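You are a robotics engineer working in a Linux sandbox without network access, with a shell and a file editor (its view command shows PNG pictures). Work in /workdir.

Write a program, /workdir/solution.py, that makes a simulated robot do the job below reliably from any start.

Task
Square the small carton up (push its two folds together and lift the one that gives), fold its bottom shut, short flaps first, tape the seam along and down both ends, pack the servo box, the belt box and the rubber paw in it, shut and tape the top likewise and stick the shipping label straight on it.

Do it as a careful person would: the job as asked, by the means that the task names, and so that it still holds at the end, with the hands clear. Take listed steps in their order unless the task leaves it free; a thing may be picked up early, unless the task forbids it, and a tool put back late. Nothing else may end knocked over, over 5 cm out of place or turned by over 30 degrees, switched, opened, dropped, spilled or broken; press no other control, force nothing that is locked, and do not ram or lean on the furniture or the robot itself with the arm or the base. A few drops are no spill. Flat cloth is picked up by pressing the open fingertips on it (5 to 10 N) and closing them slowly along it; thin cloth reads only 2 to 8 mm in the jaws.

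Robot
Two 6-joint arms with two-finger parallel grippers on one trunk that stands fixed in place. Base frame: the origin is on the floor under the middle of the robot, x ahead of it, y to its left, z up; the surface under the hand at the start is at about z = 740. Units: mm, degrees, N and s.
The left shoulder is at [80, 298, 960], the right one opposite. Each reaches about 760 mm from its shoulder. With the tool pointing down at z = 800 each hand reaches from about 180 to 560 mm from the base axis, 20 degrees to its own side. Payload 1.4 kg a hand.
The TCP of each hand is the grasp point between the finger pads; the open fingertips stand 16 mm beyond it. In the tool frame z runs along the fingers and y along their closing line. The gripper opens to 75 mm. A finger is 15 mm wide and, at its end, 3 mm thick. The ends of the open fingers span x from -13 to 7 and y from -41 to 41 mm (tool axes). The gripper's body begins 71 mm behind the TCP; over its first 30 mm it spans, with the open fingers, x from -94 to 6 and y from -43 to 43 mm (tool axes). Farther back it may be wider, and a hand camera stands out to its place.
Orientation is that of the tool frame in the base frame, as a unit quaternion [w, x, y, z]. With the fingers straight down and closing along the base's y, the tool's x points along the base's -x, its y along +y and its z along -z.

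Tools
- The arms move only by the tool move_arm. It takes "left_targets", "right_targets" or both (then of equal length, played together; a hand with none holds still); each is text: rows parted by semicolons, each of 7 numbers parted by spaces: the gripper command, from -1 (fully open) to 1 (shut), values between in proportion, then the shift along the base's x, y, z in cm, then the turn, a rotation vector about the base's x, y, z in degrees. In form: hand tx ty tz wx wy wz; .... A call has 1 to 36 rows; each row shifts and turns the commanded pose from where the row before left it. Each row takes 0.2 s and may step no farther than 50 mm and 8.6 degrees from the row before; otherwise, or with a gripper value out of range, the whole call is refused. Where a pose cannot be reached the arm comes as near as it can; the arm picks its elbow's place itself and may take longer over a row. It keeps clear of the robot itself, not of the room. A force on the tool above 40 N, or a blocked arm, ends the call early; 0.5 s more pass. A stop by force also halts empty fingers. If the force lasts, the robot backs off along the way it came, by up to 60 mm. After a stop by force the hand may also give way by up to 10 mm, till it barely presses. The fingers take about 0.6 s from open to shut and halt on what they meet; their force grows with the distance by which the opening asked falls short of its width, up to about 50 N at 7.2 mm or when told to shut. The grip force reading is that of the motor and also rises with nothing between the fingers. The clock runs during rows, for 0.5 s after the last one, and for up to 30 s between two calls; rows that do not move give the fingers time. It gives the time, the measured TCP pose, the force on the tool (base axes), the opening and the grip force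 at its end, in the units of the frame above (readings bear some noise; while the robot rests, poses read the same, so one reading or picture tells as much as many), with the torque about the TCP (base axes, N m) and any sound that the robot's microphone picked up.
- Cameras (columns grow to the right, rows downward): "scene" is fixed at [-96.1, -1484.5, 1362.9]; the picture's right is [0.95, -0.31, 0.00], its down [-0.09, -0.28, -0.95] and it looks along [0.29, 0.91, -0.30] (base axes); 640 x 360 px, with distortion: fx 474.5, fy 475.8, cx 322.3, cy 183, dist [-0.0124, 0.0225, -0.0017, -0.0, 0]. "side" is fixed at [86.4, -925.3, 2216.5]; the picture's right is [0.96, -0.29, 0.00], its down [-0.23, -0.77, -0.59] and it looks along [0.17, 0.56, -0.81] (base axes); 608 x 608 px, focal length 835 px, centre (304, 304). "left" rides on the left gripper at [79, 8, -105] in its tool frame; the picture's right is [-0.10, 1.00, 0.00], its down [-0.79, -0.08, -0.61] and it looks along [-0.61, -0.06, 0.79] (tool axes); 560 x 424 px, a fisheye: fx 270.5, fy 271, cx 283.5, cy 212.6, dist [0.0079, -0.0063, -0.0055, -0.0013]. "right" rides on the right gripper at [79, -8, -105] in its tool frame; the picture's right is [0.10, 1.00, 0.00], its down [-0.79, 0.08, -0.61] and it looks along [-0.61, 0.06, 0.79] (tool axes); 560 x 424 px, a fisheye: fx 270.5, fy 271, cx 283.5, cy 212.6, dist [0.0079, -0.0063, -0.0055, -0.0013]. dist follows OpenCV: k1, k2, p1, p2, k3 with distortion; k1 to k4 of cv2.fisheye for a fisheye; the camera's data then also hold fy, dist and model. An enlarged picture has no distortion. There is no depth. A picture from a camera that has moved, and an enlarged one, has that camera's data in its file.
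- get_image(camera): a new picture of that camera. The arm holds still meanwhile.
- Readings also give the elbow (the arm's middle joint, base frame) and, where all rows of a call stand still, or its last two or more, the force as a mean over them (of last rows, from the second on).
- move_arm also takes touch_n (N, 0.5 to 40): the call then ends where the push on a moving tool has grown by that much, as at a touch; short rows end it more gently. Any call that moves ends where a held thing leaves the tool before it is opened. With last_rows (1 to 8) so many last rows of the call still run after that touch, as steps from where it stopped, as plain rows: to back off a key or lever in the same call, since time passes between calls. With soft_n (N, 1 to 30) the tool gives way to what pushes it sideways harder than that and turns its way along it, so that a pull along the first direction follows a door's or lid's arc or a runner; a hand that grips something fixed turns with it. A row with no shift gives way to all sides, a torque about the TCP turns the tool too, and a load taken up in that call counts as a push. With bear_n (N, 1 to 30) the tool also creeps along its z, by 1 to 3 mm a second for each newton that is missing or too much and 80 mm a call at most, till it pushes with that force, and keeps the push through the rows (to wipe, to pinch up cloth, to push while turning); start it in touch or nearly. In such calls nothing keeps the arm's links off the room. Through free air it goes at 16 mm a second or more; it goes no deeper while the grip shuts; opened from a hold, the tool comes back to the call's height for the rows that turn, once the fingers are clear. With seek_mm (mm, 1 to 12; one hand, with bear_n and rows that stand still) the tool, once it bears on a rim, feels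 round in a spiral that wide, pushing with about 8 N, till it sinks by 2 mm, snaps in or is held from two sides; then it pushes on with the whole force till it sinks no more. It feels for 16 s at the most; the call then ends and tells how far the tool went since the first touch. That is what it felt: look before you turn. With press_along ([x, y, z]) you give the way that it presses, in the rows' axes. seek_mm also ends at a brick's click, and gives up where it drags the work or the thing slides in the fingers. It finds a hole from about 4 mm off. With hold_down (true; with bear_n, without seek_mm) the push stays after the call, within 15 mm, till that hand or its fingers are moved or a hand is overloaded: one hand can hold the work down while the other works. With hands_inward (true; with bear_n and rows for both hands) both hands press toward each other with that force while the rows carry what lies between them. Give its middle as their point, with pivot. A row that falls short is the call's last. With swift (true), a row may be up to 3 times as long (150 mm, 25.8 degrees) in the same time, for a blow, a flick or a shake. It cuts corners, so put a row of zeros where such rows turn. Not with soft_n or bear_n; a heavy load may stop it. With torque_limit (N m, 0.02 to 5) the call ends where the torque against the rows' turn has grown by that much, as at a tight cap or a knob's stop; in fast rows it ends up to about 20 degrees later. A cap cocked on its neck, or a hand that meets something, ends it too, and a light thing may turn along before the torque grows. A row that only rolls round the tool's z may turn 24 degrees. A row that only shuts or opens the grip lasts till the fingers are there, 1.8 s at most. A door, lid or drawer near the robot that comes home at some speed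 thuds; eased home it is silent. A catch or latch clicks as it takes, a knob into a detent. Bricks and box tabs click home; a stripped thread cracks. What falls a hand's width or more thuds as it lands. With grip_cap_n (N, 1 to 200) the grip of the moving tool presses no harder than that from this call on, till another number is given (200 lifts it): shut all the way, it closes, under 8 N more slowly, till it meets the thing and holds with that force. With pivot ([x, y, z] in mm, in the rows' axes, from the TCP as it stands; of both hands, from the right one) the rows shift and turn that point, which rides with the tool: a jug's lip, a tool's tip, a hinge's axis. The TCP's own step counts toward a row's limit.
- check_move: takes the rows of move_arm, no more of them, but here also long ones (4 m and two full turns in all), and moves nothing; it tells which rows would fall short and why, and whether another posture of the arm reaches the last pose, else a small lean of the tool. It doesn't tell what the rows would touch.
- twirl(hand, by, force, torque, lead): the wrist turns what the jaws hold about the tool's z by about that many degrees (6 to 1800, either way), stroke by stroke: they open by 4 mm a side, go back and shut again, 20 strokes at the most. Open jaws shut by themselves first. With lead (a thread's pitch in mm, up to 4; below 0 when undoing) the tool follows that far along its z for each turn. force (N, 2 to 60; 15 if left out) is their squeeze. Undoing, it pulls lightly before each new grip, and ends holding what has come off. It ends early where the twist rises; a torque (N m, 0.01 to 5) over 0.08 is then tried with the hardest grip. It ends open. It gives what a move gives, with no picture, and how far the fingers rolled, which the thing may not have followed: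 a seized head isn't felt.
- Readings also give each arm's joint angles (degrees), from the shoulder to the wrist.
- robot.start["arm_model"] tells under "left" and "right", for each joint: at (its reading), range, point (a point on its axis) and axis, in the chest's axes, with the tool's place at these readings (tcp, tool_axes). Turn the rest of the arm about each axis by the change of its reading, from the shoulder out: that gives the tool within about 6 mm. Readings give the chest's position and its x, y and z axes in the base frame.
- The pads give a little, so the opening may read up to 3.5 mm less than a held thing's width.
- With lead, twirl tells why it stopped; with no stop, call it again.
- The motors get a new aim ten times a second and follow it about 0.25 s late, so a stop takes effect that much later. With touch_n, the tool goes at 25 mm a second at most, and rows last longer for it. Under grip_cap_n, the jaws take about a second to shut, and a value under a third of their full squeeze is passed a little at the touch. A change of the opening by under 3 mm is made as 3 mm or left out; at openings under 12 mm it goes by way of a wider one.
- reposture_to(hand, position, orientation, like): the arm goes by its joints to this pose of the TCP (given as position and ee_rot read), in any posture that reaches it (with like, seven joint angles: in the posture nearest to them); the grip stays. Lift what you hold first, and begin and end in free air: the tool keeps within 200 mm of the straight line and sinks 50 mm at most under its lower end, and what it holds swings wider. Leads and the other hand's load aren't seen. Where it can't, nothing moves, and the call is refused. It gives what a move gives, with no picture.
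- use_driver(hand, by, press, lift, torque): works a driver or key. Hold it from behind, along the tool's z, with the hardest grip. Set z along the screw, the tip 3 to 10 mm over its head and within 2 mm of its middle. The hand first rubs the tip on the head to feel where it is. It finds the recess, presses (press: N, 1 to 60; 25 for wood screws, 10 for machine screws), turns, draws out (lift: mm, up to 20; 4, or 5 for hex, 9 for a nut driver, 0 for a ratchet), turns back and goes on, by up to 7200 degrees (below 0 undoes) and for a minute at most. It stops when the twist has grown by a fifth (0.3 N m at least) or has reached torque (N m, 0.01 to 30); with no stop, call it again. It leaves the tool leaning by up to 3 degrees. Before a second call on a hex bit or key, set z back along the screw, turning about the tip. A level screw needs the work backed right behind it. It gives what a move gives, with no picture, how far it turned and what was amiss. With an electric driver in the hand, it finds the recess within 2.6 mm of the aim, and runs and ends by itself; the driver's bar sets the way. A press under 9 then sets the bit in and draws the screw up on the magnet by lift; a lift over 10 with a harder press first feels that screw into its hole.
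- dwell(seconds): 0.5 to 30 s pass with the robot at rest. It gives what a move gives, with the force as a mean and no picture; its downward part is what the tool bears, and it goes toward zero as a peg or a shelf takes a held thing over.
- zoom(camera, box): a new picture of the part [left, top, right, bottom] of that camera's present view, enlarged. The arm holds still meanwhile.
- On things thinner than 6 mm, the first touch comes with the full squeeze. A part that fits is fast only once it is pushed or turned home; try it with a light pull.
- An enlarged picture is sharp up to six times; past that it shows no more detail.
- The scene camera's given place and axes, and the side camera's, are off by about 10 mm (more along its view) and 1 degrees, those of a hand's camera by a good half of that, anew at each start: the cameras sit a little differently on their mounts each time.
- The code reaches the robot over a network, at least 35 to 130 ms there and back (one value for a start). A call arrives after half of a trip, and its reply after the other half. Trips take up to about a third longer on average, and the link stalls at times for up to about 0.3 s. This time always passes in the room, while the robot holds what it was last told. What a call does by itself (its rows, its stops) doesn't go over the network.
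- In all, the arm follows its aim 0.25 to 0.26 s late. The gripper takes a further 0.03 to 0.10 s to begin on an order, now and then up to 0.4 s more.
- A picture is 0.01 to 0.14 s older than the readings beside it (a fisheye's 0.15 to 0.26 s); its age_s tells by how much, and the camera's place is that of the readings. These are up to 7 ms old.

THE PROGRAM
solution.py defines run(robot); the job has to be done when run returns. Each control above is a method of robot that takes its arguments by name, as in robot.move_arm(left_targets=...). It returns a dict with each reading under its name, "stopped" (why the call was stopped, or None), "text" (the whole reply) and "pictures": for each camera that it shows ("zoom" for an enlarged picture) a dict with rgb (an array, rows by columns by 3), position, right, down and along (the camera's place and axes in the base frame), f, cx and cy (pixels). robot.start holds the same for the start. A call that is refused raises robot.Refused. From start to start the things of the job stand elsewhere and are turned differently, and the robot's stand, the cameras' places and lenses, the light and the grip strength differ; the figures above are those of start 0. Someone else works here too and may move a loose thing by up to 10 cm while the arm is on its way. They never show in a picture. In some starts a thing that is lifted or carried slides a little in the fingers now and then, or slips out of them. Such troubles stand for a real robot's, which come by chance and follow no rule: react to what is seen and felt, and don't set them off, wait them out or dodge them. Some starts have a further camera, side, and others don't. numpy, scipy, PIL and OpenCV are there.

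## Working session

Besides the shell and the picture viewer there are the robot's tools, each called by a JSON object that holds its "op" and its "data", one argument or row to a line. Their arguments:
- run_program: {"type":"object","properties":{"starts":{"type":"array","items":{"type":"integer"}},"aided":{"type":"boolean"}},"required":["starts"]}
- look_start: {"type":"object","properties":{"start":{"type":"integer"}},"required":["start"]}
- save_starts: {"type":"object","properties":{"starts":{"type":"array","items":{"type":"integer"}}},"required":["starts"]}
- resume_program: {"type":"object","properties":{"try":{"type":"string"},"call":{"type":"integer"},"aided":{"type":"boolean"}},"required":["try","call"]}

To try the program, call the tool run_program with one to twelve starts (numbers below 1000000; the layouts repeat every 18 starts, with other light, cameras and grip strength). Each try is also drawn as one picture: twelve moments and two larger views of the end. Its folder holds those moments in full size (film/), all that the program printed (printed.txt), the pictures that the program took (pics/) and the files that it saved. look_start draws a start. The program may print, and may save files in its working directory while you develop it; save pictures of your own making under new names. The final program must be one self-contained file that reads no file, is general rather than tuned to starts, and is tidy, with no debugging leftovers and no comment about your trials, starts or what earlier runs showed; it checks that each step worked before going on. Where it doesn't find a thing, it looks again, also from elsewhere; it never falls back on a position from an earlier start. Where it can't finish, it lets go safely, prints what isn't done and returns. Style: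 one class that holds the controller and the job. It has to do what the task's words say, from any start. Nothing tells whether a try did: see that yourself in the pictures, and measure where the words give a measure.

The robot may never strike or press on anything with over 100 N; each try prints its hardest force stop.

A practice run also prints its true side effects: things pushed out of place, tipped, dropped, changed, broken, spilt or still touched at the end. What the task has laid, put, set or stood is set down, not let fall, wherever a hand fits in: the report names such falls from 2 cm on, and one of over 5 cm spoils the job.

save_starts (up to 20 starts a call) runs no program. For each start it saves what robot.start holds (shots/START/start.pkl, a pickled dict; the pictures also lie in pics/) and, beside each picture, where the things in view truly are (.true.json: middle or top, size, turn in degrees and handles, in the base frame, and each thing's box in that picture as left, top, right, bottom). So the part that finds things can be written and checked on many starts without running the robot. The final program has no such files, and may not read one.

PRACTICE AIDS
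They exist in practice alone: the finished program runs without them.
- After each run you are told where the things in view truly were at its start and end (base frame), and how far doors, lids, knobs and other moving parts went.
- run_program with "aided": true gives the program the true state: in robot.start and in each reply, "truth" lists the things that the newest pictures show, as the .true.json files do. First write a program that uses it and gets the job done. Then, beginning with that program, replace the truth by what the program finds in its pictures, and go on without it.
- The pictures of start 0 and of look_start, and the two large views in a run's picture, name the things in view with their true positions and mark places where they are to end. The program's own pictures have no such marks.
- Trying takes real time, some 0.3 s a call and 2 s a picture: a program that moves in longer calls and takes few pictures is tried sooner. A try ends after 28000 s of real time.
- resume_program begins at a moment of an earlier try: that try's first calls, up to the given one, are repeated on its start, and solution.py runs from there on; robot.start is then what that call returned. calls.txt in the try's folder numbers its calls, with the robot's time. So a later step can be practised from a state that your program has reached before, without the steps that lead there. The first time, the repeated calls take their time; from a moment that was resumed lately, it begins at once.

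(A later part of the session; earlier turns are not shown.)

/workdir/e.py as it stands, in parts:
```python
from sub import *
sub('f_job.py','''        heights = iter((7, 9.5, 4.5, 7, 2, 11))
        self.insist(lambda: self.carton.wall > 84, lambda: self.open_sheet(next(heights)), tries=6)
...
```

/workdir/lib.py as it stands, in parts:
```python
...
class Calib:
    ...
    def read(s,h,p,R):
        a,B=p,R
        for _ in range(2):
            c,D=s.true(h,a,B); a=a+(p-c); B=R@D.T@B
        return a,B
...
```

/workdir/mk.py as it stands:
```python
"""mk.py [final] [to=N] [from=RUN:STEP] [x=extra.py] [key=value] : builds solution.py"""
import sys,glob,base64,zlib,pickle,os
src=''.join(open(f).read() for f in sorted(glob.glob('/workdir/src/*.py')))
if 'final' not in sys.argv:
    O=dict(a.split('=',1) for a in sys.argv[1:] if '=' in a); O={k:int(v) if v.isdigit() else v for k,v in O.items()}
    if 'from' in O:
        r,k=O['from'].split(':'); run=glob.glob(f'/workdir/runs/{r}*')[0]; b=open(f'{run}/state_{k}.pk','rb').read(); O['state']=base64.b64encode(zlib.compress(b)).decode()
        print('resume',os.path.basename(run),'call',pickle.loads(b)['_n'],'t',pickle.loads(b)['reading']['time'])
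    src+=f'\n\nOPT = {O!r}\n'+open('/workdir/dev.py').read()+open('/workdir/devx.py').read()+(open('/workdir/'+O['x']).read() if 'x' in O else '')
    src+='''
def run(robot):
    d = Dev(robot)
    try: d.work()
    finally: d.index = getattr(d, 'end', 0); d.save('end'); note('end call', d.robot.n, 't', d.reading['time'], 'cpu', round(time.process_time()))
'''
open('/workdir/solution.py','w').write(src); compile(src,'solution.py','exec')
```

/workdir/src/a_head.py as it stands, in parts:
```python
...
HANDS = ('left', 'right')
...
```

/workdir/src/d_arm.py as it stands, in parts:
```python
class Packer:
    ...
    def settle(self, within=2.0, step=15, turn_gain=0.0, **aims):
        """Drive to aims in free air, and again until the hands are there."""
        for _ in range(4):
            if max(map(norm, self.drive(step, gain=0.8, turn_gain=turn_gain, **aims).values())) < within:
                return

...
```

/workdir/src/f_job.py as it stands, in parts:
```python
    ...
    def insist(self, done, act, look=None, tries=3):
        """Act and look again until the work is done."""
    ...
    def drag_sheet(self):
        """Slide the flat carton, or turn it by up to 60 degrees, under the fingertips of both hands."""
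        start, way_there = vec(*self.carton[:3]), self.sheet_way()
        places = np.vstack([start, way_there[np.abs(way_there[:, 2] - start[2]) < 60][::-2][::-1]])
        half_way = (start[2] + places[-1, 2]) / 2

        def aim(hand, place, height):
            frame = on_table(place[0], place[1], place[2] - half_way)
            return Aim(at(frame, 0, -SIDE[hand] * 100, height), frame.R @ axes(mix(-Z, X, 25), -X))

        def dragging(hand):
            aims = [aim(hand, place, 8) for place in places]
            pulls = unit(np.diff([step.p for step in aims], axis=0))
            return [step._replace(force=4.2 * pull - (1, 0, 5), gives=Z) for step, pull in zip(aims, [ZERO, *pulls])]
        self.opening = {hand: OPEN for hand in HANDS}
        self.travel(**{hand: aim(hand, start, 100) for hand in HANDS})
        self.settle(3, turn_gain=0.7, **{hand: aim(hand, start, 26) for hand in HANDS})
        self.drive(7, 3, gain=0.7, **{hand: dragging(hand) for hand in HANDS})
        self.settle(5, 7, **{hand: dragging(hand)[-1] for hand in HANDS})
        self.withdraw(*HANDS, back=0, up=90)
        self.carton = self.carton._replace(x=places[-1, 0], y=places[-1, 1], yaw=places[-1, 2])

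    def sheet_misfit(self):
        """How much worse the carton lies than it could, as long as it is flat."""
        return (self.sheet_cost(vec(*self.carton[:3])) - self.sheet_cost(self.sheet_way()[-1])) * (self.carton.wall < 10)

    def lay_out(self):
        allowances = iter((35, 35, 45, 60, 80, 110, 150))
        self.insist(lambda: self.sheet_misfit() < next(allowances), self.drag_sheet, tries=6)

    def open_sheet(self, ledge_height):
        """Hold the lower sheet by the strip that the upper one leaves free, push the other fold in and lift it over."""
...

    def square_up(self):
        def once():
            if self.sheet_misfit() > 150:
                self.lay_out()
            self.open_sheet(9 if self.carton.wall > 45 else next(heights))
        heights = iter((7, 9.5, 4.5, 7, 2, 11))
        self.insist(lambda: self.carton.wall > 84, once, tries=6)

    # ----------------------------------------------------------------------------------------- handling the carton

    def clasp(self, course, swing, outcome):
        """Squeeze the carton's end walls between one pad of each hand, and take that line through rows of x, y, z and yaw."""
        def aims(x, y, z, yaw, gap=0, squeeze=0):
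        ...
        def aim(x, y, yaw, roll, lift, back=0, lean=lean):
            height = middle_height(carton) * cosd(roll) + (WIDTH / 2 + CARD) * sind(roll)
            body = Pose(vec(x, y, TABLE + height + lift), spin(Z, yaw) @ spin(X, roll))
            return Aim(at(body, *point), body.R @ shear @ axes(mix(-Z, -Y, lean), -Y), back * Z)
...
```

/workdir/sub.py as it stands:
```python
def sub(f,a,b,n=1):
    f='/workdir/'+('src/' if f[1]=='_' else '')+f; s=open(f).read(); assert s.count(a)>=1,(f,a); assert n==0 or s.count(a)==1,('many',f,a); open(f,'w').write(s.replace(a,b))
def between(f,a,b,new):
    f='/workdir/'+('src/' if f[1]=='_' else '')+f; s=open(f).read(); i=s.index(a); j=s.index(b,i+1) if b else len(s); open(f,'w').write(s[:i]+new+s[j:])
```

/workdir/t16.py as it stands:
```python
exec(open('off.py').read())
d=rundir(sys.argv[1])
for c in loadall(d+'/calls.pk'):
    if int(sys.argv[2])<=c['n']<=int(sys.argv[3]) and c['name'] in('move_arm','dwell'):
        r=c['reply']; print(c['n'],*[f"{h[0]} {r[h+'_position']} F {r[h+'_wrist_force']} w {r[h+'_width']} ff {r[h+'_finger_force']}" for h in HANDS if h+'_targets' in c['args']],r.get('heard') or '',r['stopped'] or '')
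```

```bash
cd /workdir; cat > t51.py <<'E'
import glob,re,sys,numpy as np
for d in sorted(sum([glob.glob(f'runs/{a}_*') for a in sys.argv[1:]],[])):
    L=open(d+'/notes.txt').read().split('\n'); prev=None; out=[]; on=False
    for l in L:
        if l.startswith('== 2'): on=True
        if l.startswith('== 3'): out.append('||')
        if l.startswith('== 4'): break
        m=re.match(r'\d+\s+carton (0\S+) guess (\S+) (\S+) (\S+) (\S+) .* fit (\S+) (\S+) (\S+) (\S+) .* true \S+ \S+ \S+ (\S+)',l)
        if m:
            v=np.array(list(map(float,m.groups()))); g=v[1:4]; f=v[5:8]
            if on and prev is not None: out.append(f'w{(g-prev).astype(int)} m{(f-g).astype(int)}' if v[4]==2 and v[8]==2 else f'wall {v[8]:.0f}/{v[9]:.0f} ({v[0]})')
            prev=f
    if out: print(d[5:],' '.join(out))
E
python3 t51.py 090
```

```text
090_start100 w[39 -3 28] m[7 2 5] w[-7 -2 -5] m[13 -1  1] w[-13   1  -1] m[11 -1  2] w[-11   1  -2] m[13 -2  1] w[-13   2  -1] m[14 -1  1] || wall 28/30 (0.32) wall 89/89 (0.32)
090_start101 w[35 27 39] m[-8 -4 -6] || wall 26/28 (0.33) wall 90/90 (0.33)
090_start102 w[-47  29  12] m[17  2  2] || wall 35/2 (0.14) w[  3 -13   0] m[-1 31 -6] wall 27/28 (0.25) wall 83/89 (0.21) wall 83/92 (0.23) wall 84/92 (0.22)
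090_start106 w[  8 -73   6] m[14  4 -1] w[-14  -4   1] m[14  2  0] w[-14  -2   0] m[14  1 -1] w[-14  -1   1] m[14  1  0] || wall 35/2 (0.13) w[  2 -14   0] m[ 4 21 -4] w[-18 -22   4] m[17  1 -1] w[-17  -1   1] m[13  1  0] w[-13  -1   0] m[12 -1 -1] wall 29/30 (0.29) wall 89/89 (0.33)
090_start109 w[-24   7  19] m[10  6  0] w[-10  -6   0] m[10  5  0] w[-10  -5   0] m[10  4  1] || wall 29/31 (0.3) wall 88/89 (0.34)
090_start110 w[ -34 -101   58] m[ 0 15 -5] w[47 12 46] m[-10  -4  -8] w[10  4  8] m[-2 -2 -1] || wall 28/30 (0.32) wall 89/89 (0.3)
090_start112 w[-53 -60  17] m[14  8  0] w[-14  -8   0] m[11  0  0] w[-11   0   0] m[12  0  0] w[-12   0   0] m[8 0 1] || wall 27/28 (0.26) wall 89/89 (0.29)
090_start113 w[25 -7 23] m[12 -6  2] || wall 29/30 (0.33) wall 88/89 (0.34)
090_start87 w[ 9 45 19] m[  4 -13  -6] || wall 27/30 (0.31) wall 89/89 (0.32)
090_start93 w[-48 -17  22] m[21  6 -6] w[-21  -6   6] m[16  4 -3] || wall 29/30 (0.36) wall 89/89 (0.31)
```

```bash
cd /workdir && grep -A9 -m1 "^8[0-9] drag" runs/090_start106/moves.txt | cut -c1-170; sed -n '/== 2/,/== 3/p' runs/090_start106/notes.txt | cut -c1-140; python3 t16.py 090_start106 80 90;  sed -n '/== 3/,/== 4/p' runs/090_start102/notes.txt | cut -c1-140
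```

```text
80 drag_sheet | l at 442 -18 773 miss -2 3 -7 lag -2 2 -6 0 0 -0 F -0 2 2 w 74.5 | r at 441 -214 771 miss -2 -1 -5 lag -2 -1 -4 -0 0 0 F -0 0 2 w 74.9 
81 drag_sheet | l at 438 -14 764 miss 2 -1 2 lag -0 1 -4 0 -0 -0 F -3 4 0 w 74.5 | r at 439 -215 766 miss 0 -0 0 lag -2 -1 -4 -1 0 0 F 0 0 1 w 74.9 
82 drag_sheet | l at 439 -15 765 miss 0 -0 1 lag -0 1 -3 0 -0 -0 F -1 1 1 w 74.5 | r at 437 -216 764 miss 2 1 2 lag -0 -1 -3 -0 0 0 F -1 -1 2 w 74.9 
83 drag_sheet | l at 433 -15 754 miss -8 -5 -6 lag -6 -3 -3 0 -0 -0 F -4 6 7 w 74.1 | r at 433 -222 756 miss -8 2 -8 lag -6 0 -3 -0 0 0 F -4 0 8 w 74.5 
84 drag_sheet | l at 432 -16 755 miss -8 -4 -7 lag -12 -5 -3 0 -0 -0 F -1 8 8 w 74.1 | r at 434 -222 756 miss -8 2 -8 lag -12 2 -3 -0 0 0 F -0 1 11 w 74.5 
85 drag_sheet | l at 432 -17 755 miss -7 -3 -7 lag -18 -7 -3 0 -0 -0 F 2 4 9 w 74.1 | r at 433 -221 756 miss -8 1 -8 lag -18 3 -3 -0 0 0 F 0 0 9 w 74.5 
86 drag_sheet | l at 431 -18 755 miss -7 -2 -7 lag -23 -9 -3 0 -0 -0 F 3 4 8 w 74.1 | r at 432 -220 757 miss -7 -0 -9 lag -24 3 -3 -0 0 0 F 2 0 6 w 74.9 
87 drag_sheet | l at 430 -21 756 miss -5 1 -8 lag -25 -8 -3 0 -0 -0 F 2 3 7 w 74.1 | r at 430 -222 757 miss -5 2 -9 lag -25 4 -3 -0 0 0 F 3 -0 4 w 74.5 
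88 withdraw | l at 430 -18 836 miss -0 -4 10 lag 0 0 0 0 0 0 F -1 -0 -2 w 74.5 | r at 427 -223 841 miss 3 1 6 lag 0 0 0 0 0 0 F -0 0 -3 w 74.9 
95 drag_sheet | l at 443 -20 772 miss -3 2 -6 lag -3 2 -5 1 0 0 F -1 0 1 w 74.9 | r at 441 -216 769 miss -3 -1 -3 lag -2 -1 -3 -0 0 -0 F 1 0 1 w 74.9 
== 2 lay the flat carton out call 63 t 179.4 cpu 72
77   carton 0.32 guess 425 -120 -82 2 0 0 0 0 fit 439 -116 -83 2 0 0 0 0 true 434 -49 -89 2 0 0 0 0 z 742 4.3s
92   carton 0.32 guess 425 -120 -82 2 0 0 0 0 fit 439 -118 -82 2 0 0 0 0 true 454 -120 -83 2 0 0 0 0 z 742 3.3s
106   carton 0.31 guess 425 -120 -82 2 0 0 0 0 fit 439 -119 -83 2 0 0 0 0 true 455 -121 -83 2 0 0 0 0 z 742 2.3s
120   carton 0.32 guess 425 -120 -82 2 0 0 0 0 fit 439 -119 -82 2 0 0 0 0 true 455 -121 -83 2 0 0 0 0 z 742 2.7s
121 s2 wall 2 b 0 0 0 0 t 0 0 0 0 [446.0, -46.0, 742.0] -83.0 0
== 3 square the carton up call 121 t 309.5 cpu 91
80 l [447.5, -35.9, 797.0] F [-0.5, 1.6, 1.7] w 74.5 ff 0.1 r [446.8, -212.7, 789.4] F [-0.1, 0.3, 2.0] w 74.9 ff 0.0  
81 l [443.4, -32.2, 786.8] F [-2.8, 3.6, 0.3] w 74.5 ff 0.0 r [444.2, -213.6, 784.5] F [0.2, 0.2, 1.1] w 74.9 ff 0.1  
82 l [444.8, -33.2, 788.7] F [-0.9, 0.8, 1.1] w 74.5 ff 0.1 r [442.4, -214.5, 782.7] F [-1.4, -0.9, 1.8] w 74.9 ff 0.2  
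83 l [437.8, -33.1, 777.7] F [-4.1, 5.6, 6.7] w 74.1 ff 0.1 r [438.3, -220.1, 774.4] F [-3.8, 0.4, 8.3] w 74.5 ff 0.0  
84 l [437.2, -34.8, 777.9] F [-1.3, 7.5, 8.3] w 74.1 ff 0.0 r [438.2, -220.0, 774.5] F [-0.5, 1.0, 10.6] w 74.5 ff 0.1  
85 l [436.4, -35.9, 778.4] F [1.8, 4.1, 8.6] w 74.1 ff 0.0 r [437.5, -219.3, 774.5] F [0.0, 0.1, 8.7] w 74.5 ff 0.0  
86 l [435.1, -36.9, 778.6] F [2.8, 3.6, 8.5] w 74.1 ff 0.0 r [436.3, -218.1, 775.1] F [2.3, 0.0, 6.0] w 74.9 ff 0.0  
87 l [433.4, -39.8, 779.0] F [2.3, 2.8, 7.1] w 74.1 ff 0.0 r [434.1, -219.6, 775.5] F [3.0, -0.3, 4.3] w 74.5 ff 0.0  
88 l [433.8, -36.1, 858.8] F [-0.8, -0.1, -2.3] w 74.5 ff 0.1 r [432.0, -220.6, 859.5] F [-0.2, 0.2, -2.9] w 74.9 ff 0.1  
89 l [364.8, -7.4, 962.7] F [1.8, -1.8, -0.1] w 0.0 ff 44.3  
90 r [353.2, -206.3, 967.3] F [-0.2, 0.7, -0.7] w 0.0 ff 43.3  
== 3 square the carton up call 79 t 222.6 cpu 85
94   carton 0.14 guess 459 -100 -76 35 0 0 0 0 fit 459 -100 -76 35 0 0 0 0 true 474 -86 -82 2 -0 0 1 0 z 742 0.5s
100   carton 0.19 guess 462 -113 -76 2 0 0 0 0 fit 461 -82 -82 2 0 0 0 0 true 474 -86 -82 2 -0 0 1 0 z 742 14.0s
116   carton 0.25 guess 459 -69 -82 35 0 0 0 0 fit 471 -70 -80 27 -3 -2 -3 0 true 474 -74 -82 28 -0 0 -0 0 z 742 0.4s
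124   carton 0.21 guess 451 -11 -82 88 0 0 0 0 fit 454 9 -80 83 -0 -3 -2 8 true 465 -7 -82 89 -0 0 -0 0 z 742 16.3s
147   carton 0.23 guess 453 16 -80 88 -0 -3 -2 8 fit 456 27 -78 83 -0 -5 -2 12 true 468 9 -79 92 -0 0 -0 0 z 742 21.4s
171   carton 0.22 guess 455 33 -78 88 -0 -5 -2 12 fit 460 42 -73 84 -2 -4 -4 13 true 472 25 -74 92 -0 0 -0 0 z 742 23.9s
172 s3 wall 92 b 0 0 0 0 t 0 0 0 0 [473.0, 22.0, 742.0] -74.0 0
end call 172 t 468.8 cpu 166
```

```bash
cd /workdir && python3 - <<'E'
from sub import *
sub('f_job.py','force=4.2 * pull - (1, 0, 5), gives=Z)','force=4.2 * pull - 5 * Z, gives=Z)')
sub('f_job.py','''        self.settle(3, turn_gain=0.7, **{hand: aim(hand, start, 26) for hand in HANDS})
''','''        # Soft arms that are to press down come toward the trunk until they touch, so they start farther out.
        self.settle(3, turn_gain=0.7, **{hand: aim(hand, start + 9 * X, 26) for hand in HANDS})
''')
between('f_job.py','    def square_up(self):','    # ----------------------------------------------------------------------------------------- handling','''    def square_up(self):
        """Open the flat carton out. If it is still a little askew after a second push, its flaps will square it."""
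        def once():
            nonlocal least
            if self.sheet_misfit() > 150:
                self.lay_out()
            height, least = (9, 76) if self.carton.wall > 45 else (next(heights), 84)
            self.open_sheet(height)
        heights, least = iter((7, 9.5, 4.5, 7, 2, 11)), 84
        self.insist(lambda: self.carton.wall > least, once, tries=6)

''')
E
grep -n "^ *#" src/f_job.py | grep -v -- "-----" | head; awk '$1>=79 && $1<=95' runs/090_start102/moves.txt | cut -c1-170;  awk '$1>=121 && $1<=140' runs/090_start106/moves.txt | cut -c1-170
```

```text
231:        # Soft arms that are to press down come toward the trunk until they touch, so they start farther out.
82 open_sheet | l at 310 -83 756 miss -1 5 -6 lag -1 4 -5 0 0 0 F -2 2 3 w 0.0 | r at 487 -317 752 miss -2 3 -6 lag -2 2 -4 0 0 0 F -2 -1 1 w 75.2 
83 open_sheet | l at 309 -78 750 miss -0 0 -0 lag -1 4 -5 0 0 0 F -1 -1 2 w 0.0 | r at 485 -315 746 miss -0 1 0 lag -2 3 -4 0 0 0 F -0 0 -1 w 75.2 
84 open_sheet | l at 313 -77 749 miss -0 0 -2 lag -1 4 -6 0 0 0 F -1 -0 0 w 0.0 
85 open_sheet | l at 317 -74 746 miss -0 -2 1 lag -1 3 -5 0 0 0 F -1 2 2 w 0.0 
86 open_sheet | l at 320 -72 745 miss 1 -3 2 lag -0 0 -4 0 0 0 F -0 2 0 w 0.0 
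87 open_sheet | l at 325 -75 746 miss -0 1 1 lag -0 1 -3 0 0 0 F -1 3 -0 w 0.0 
88 open_sheet | l at 327 -74 746 miss 1 1 1 lag -0 1 -3 0 0 0 F -2 1 1 w 0.0 
89 open_sheet | l at 330 -73 746 miss 2 0 1 lag -0 1 -2 0 0 0 F -1 2 1 w 0.0 
90 open_sheet | l at 335 -72 747 miss 1 0 0 lag -0 1 -2 0 0 0 F -0 2 1 w 0.0 
91 open_sheet | l at 334 -72 744 miss 2 1 -1 lag -0 1 -2 0 0 0 F -2 -1 8 w 0.0 
92 open_sheet | r at 484 -298 742 miss -3 2 -1 lag -2 3 -4 0 0 0 F -2 -4 3 w 75.2 
93 open_sheet | r at 470 -260 812 miss 3 -6 9 lag -2 3 -4 0 0 0 F 2 0 -0 w 75.2 
95 open_sheet | r at 482 -291 747 miss -1 -6 -5 lag -2 3 -4 0 0 0 F 3 -0 0 w 75.2 
124 open_sheet | l at 292 -72 756 miss -1 4 -6 lag -1 3 -5 0 0 0 F -1 1 1 w 0.0 | r at 442 -325 752 miss -1 4 -6 lag -1 3 -4 0 0 0 F -3 2 1 w 74.9 
125 open_sheet | l at 293 -70 751 miss -2 1 -1 lag -2 4 -5 0 0 0 F 0 -1 1 w 0.0 | r at 443 -324 747 miss -2 2 -1 lag -3 5 -5 0 0 0 F 3 -1 -0 w 74.9 
126 open_sheet | l at 291 -67 749 miss -0 -1 1 lag -2 4 -5 0 0 0 F -0 -0 1 w 0.0 | r at 439 -321 743 miss 2 -0 3 lag -1 5 -3 0 0 0 F 0 -2 1 w 74.9 
127 open_sheet | l at 291 -67 749 miss -0 -1 1 lag -2 3 -4 0 0 0 F 0 1 1 w 0.0 | r at 439 -321 743 miss 2 -1 3 lag 1 4 -1 0 0 0 F 1 -1 0 w 74.9 
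128 open_sheet | l at 293 -65 747 miss 2 -2 0 lag -2 1 -3 0 0 0 F -2 3 2 w 0.0 
129 open_sheet | l at 298 -67 747 miss 1 0 0 lag -2 1 -3 0 0 0 F -2 2 1 w 0.0 
130 open_sheet | l at 302 -65 747 miss 0 -1 0 lag -2 0 -3 0 0 0 F -0 -0 0 w 0.0 
131 open_sheet | l at 306 -66 747 miss 1 0 0 lag -2 0 -3 0 0 0 F -2 3 1 w 0.0 
132 open_sheet | l at 308 -67 747 miss 2 1 0 lag -2 1 -3 0 0 0 F -0 2 2 w 0.0 
133 open_sheet | l at 312 -65 746 miss 2 0 1 lag -2 1 -2 0 0 0 F -2 2 1 w 0.0 
134 open_sheet | l at 315 -65 746 miss 3 1 1 lag -2 1 -2 0 0 0 F -2 4 2 w 0.0 
135 open_sheet | l at 313 -65 743 miss 5 1 0 lag -2 1 -2 0 0 0 F -3 0 11 w 0.0 
136 open_sheet | r at 439 -295 743 miss -0 -9 -2 lag 1 4 -1 0 0 0 F 3 -4 2 w 74.9 
137 open_sheet | r at 430 -263 816 miss 4 -9 4 lag 1 4 -1 0 0 0 F 0 -0 -1 w 74.9 
139 open_sheet | r at 441 -295 748 miss -3 -9 -6 lag 1 4 -1 0 0 0 F 0 0 1 w 74.9 
140 open_sheet | l at 280 -66 840 miss 1 -4 10 lag -2 1 -2 0 0 0 F 0 -0 -1 w 0.0 | r at 434 -291 841 miss 4 -4 9 lag 1 4 -1 0 0 0 F -2 1 -2 w 74.9 
```

```bash
cd /workdir && python3 - <<'E'
import glob,re
for d in sorted(glob.glob('runs/08[5-9]_*')+glob.glob('runs/090_*')):
    L=[l for l in open(d+'/moves.txt') if ' open_sheet | l at' in l and '| r at' not in l]
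    out=[]
    for i in range(0,len(L)-7,8):
        g=[re.search(r'at (.*?) miss (.*?) lag .* F (.*?) w',l) for l in L[i:i+8]]
        out.append(' '.join(m[1].split()[2][1:] for m in g[2:7])+' P'+g[7][1].split()[2][1:]+' dx'+g[7][2].split()[0])
    print(d[5:],' | '.join(out[:3]))
E
```

```text
085_start73 48 47 47 47 47 P43 dx2
085_start74 45 47 47 47 47 P44 dx2
085_start76 45 47 47 47 47 P46 dx2
085_start77 46 47 47 47 47 P45 dx5
085_start78 48 47 46 47 47 P44 dx4
085_start80 46 47 46 48 48 P45 dx4
085_start83 46 47 47 47 47 P45 dx4
085_start85 47 46 47 46 47 P44 dx1
085_start86 45 46 48 47 47 P44 dx2
085_start87 48 47 46 48 47 P45 dx4
085_start88 45 47 48 48 48 P45 dx5
085_start89 48 48 48 47 47 P45 dx4
086_start100 45 45 47 47 47 P44 dx3
086_start74 47 47 47 47 47 P44 dx5
086_start80 46 46 47 47 47 P45 dx5
086_start85 45 45 46 48 48 P43 dx4
086_start86 47 46 46 46 49 P45 dx0
086_start93 48 47 47 48 47 P44 dx2
086_start97 48 48 47 47 47 P44 dx4
086_start99 47 47 47 47 47 P45 dx-0
087_start101 47 46 47 48 48 P45 dx3
087_start102 44 45 47 47 47 P44 dx1 | 48 48 49 50 50 P44 dx3 | 44 44 44 45 44 P42 dx5
087_start103 46 46 46 46 46 P43 dx1
087_start69 47 47 47 47 46 P44 dx3
087_start85 47 47 47 47 47 P45 dx2 | 50 50 49 49 48 P45 dx2
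087_start86 46 47 47 47 46 P43 dx4
087_start87 45 47 47 47 47 P44 dx3
087_start93 46 47 47 47 47 P44 dx3
088_start102 50 48 48 49 49 P44 dx4 | 49 49 49 49 49 P44 dx4
089_start102 46 47 47 46 47 P44 dx1 | 49 47 50 49 49 P46 dx5
089_start106 49 47 46 46 47 P43 dx5 | 53 53 51 50 50 P46 dx3
089_start107 47 47 47 47 46 P45 dx2
089_start108 45 47 47 47 47 P43 dx3
089_start109 48 48 48 47 47 P45 dx3
089_start110 47 47 48 47 47 P44 dx3
089_start112 47 47 47 47 48 P46 dx2
089_start113 47 47 46 47 48 P45 dx2
089_start114 46 48 47 47 47 P45 dx3
089_start115 46 47 46 47 47 P44 dx2
090_start100 46 46 48 48 47 P43 dx2
090_start101 46 46 47 48 47 P44 dx2
090_start102 45 46 46 46 47 P44 dx2 | 49 49 50 49 48 P45 dx4 | 49 48 49 49 50 P45 dx2
090_start106 47 47 47 46 46 P43 dx5 | 50 49 49 49 49 P45 dx4
090_start109 47 47 46 47 46 P43 dx3
090_start110 46 46 46 48 48 P44 dx4
090_start112 47 46 47 47 47 P45 dx2
090_start113 46 47 47 48 47 P45 dx2
090_start87 46 47 47 47 47 P44 dx3
090_start93 45 47 47 47 46 P43 dx4
```

```bash
cd /workdir && python3 - <<'E'
from sub import *
sub('f_job.py','iter((7, 9.5, 4.5, 7, 2, 11)), 84','iter((8, 9.5, 6, 8, 4, 11)), 84')
E
python3 mk.py to=3 && python3 dry.py 425 -70 3 | tail -1
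```

```text
[425. -70.] 
```

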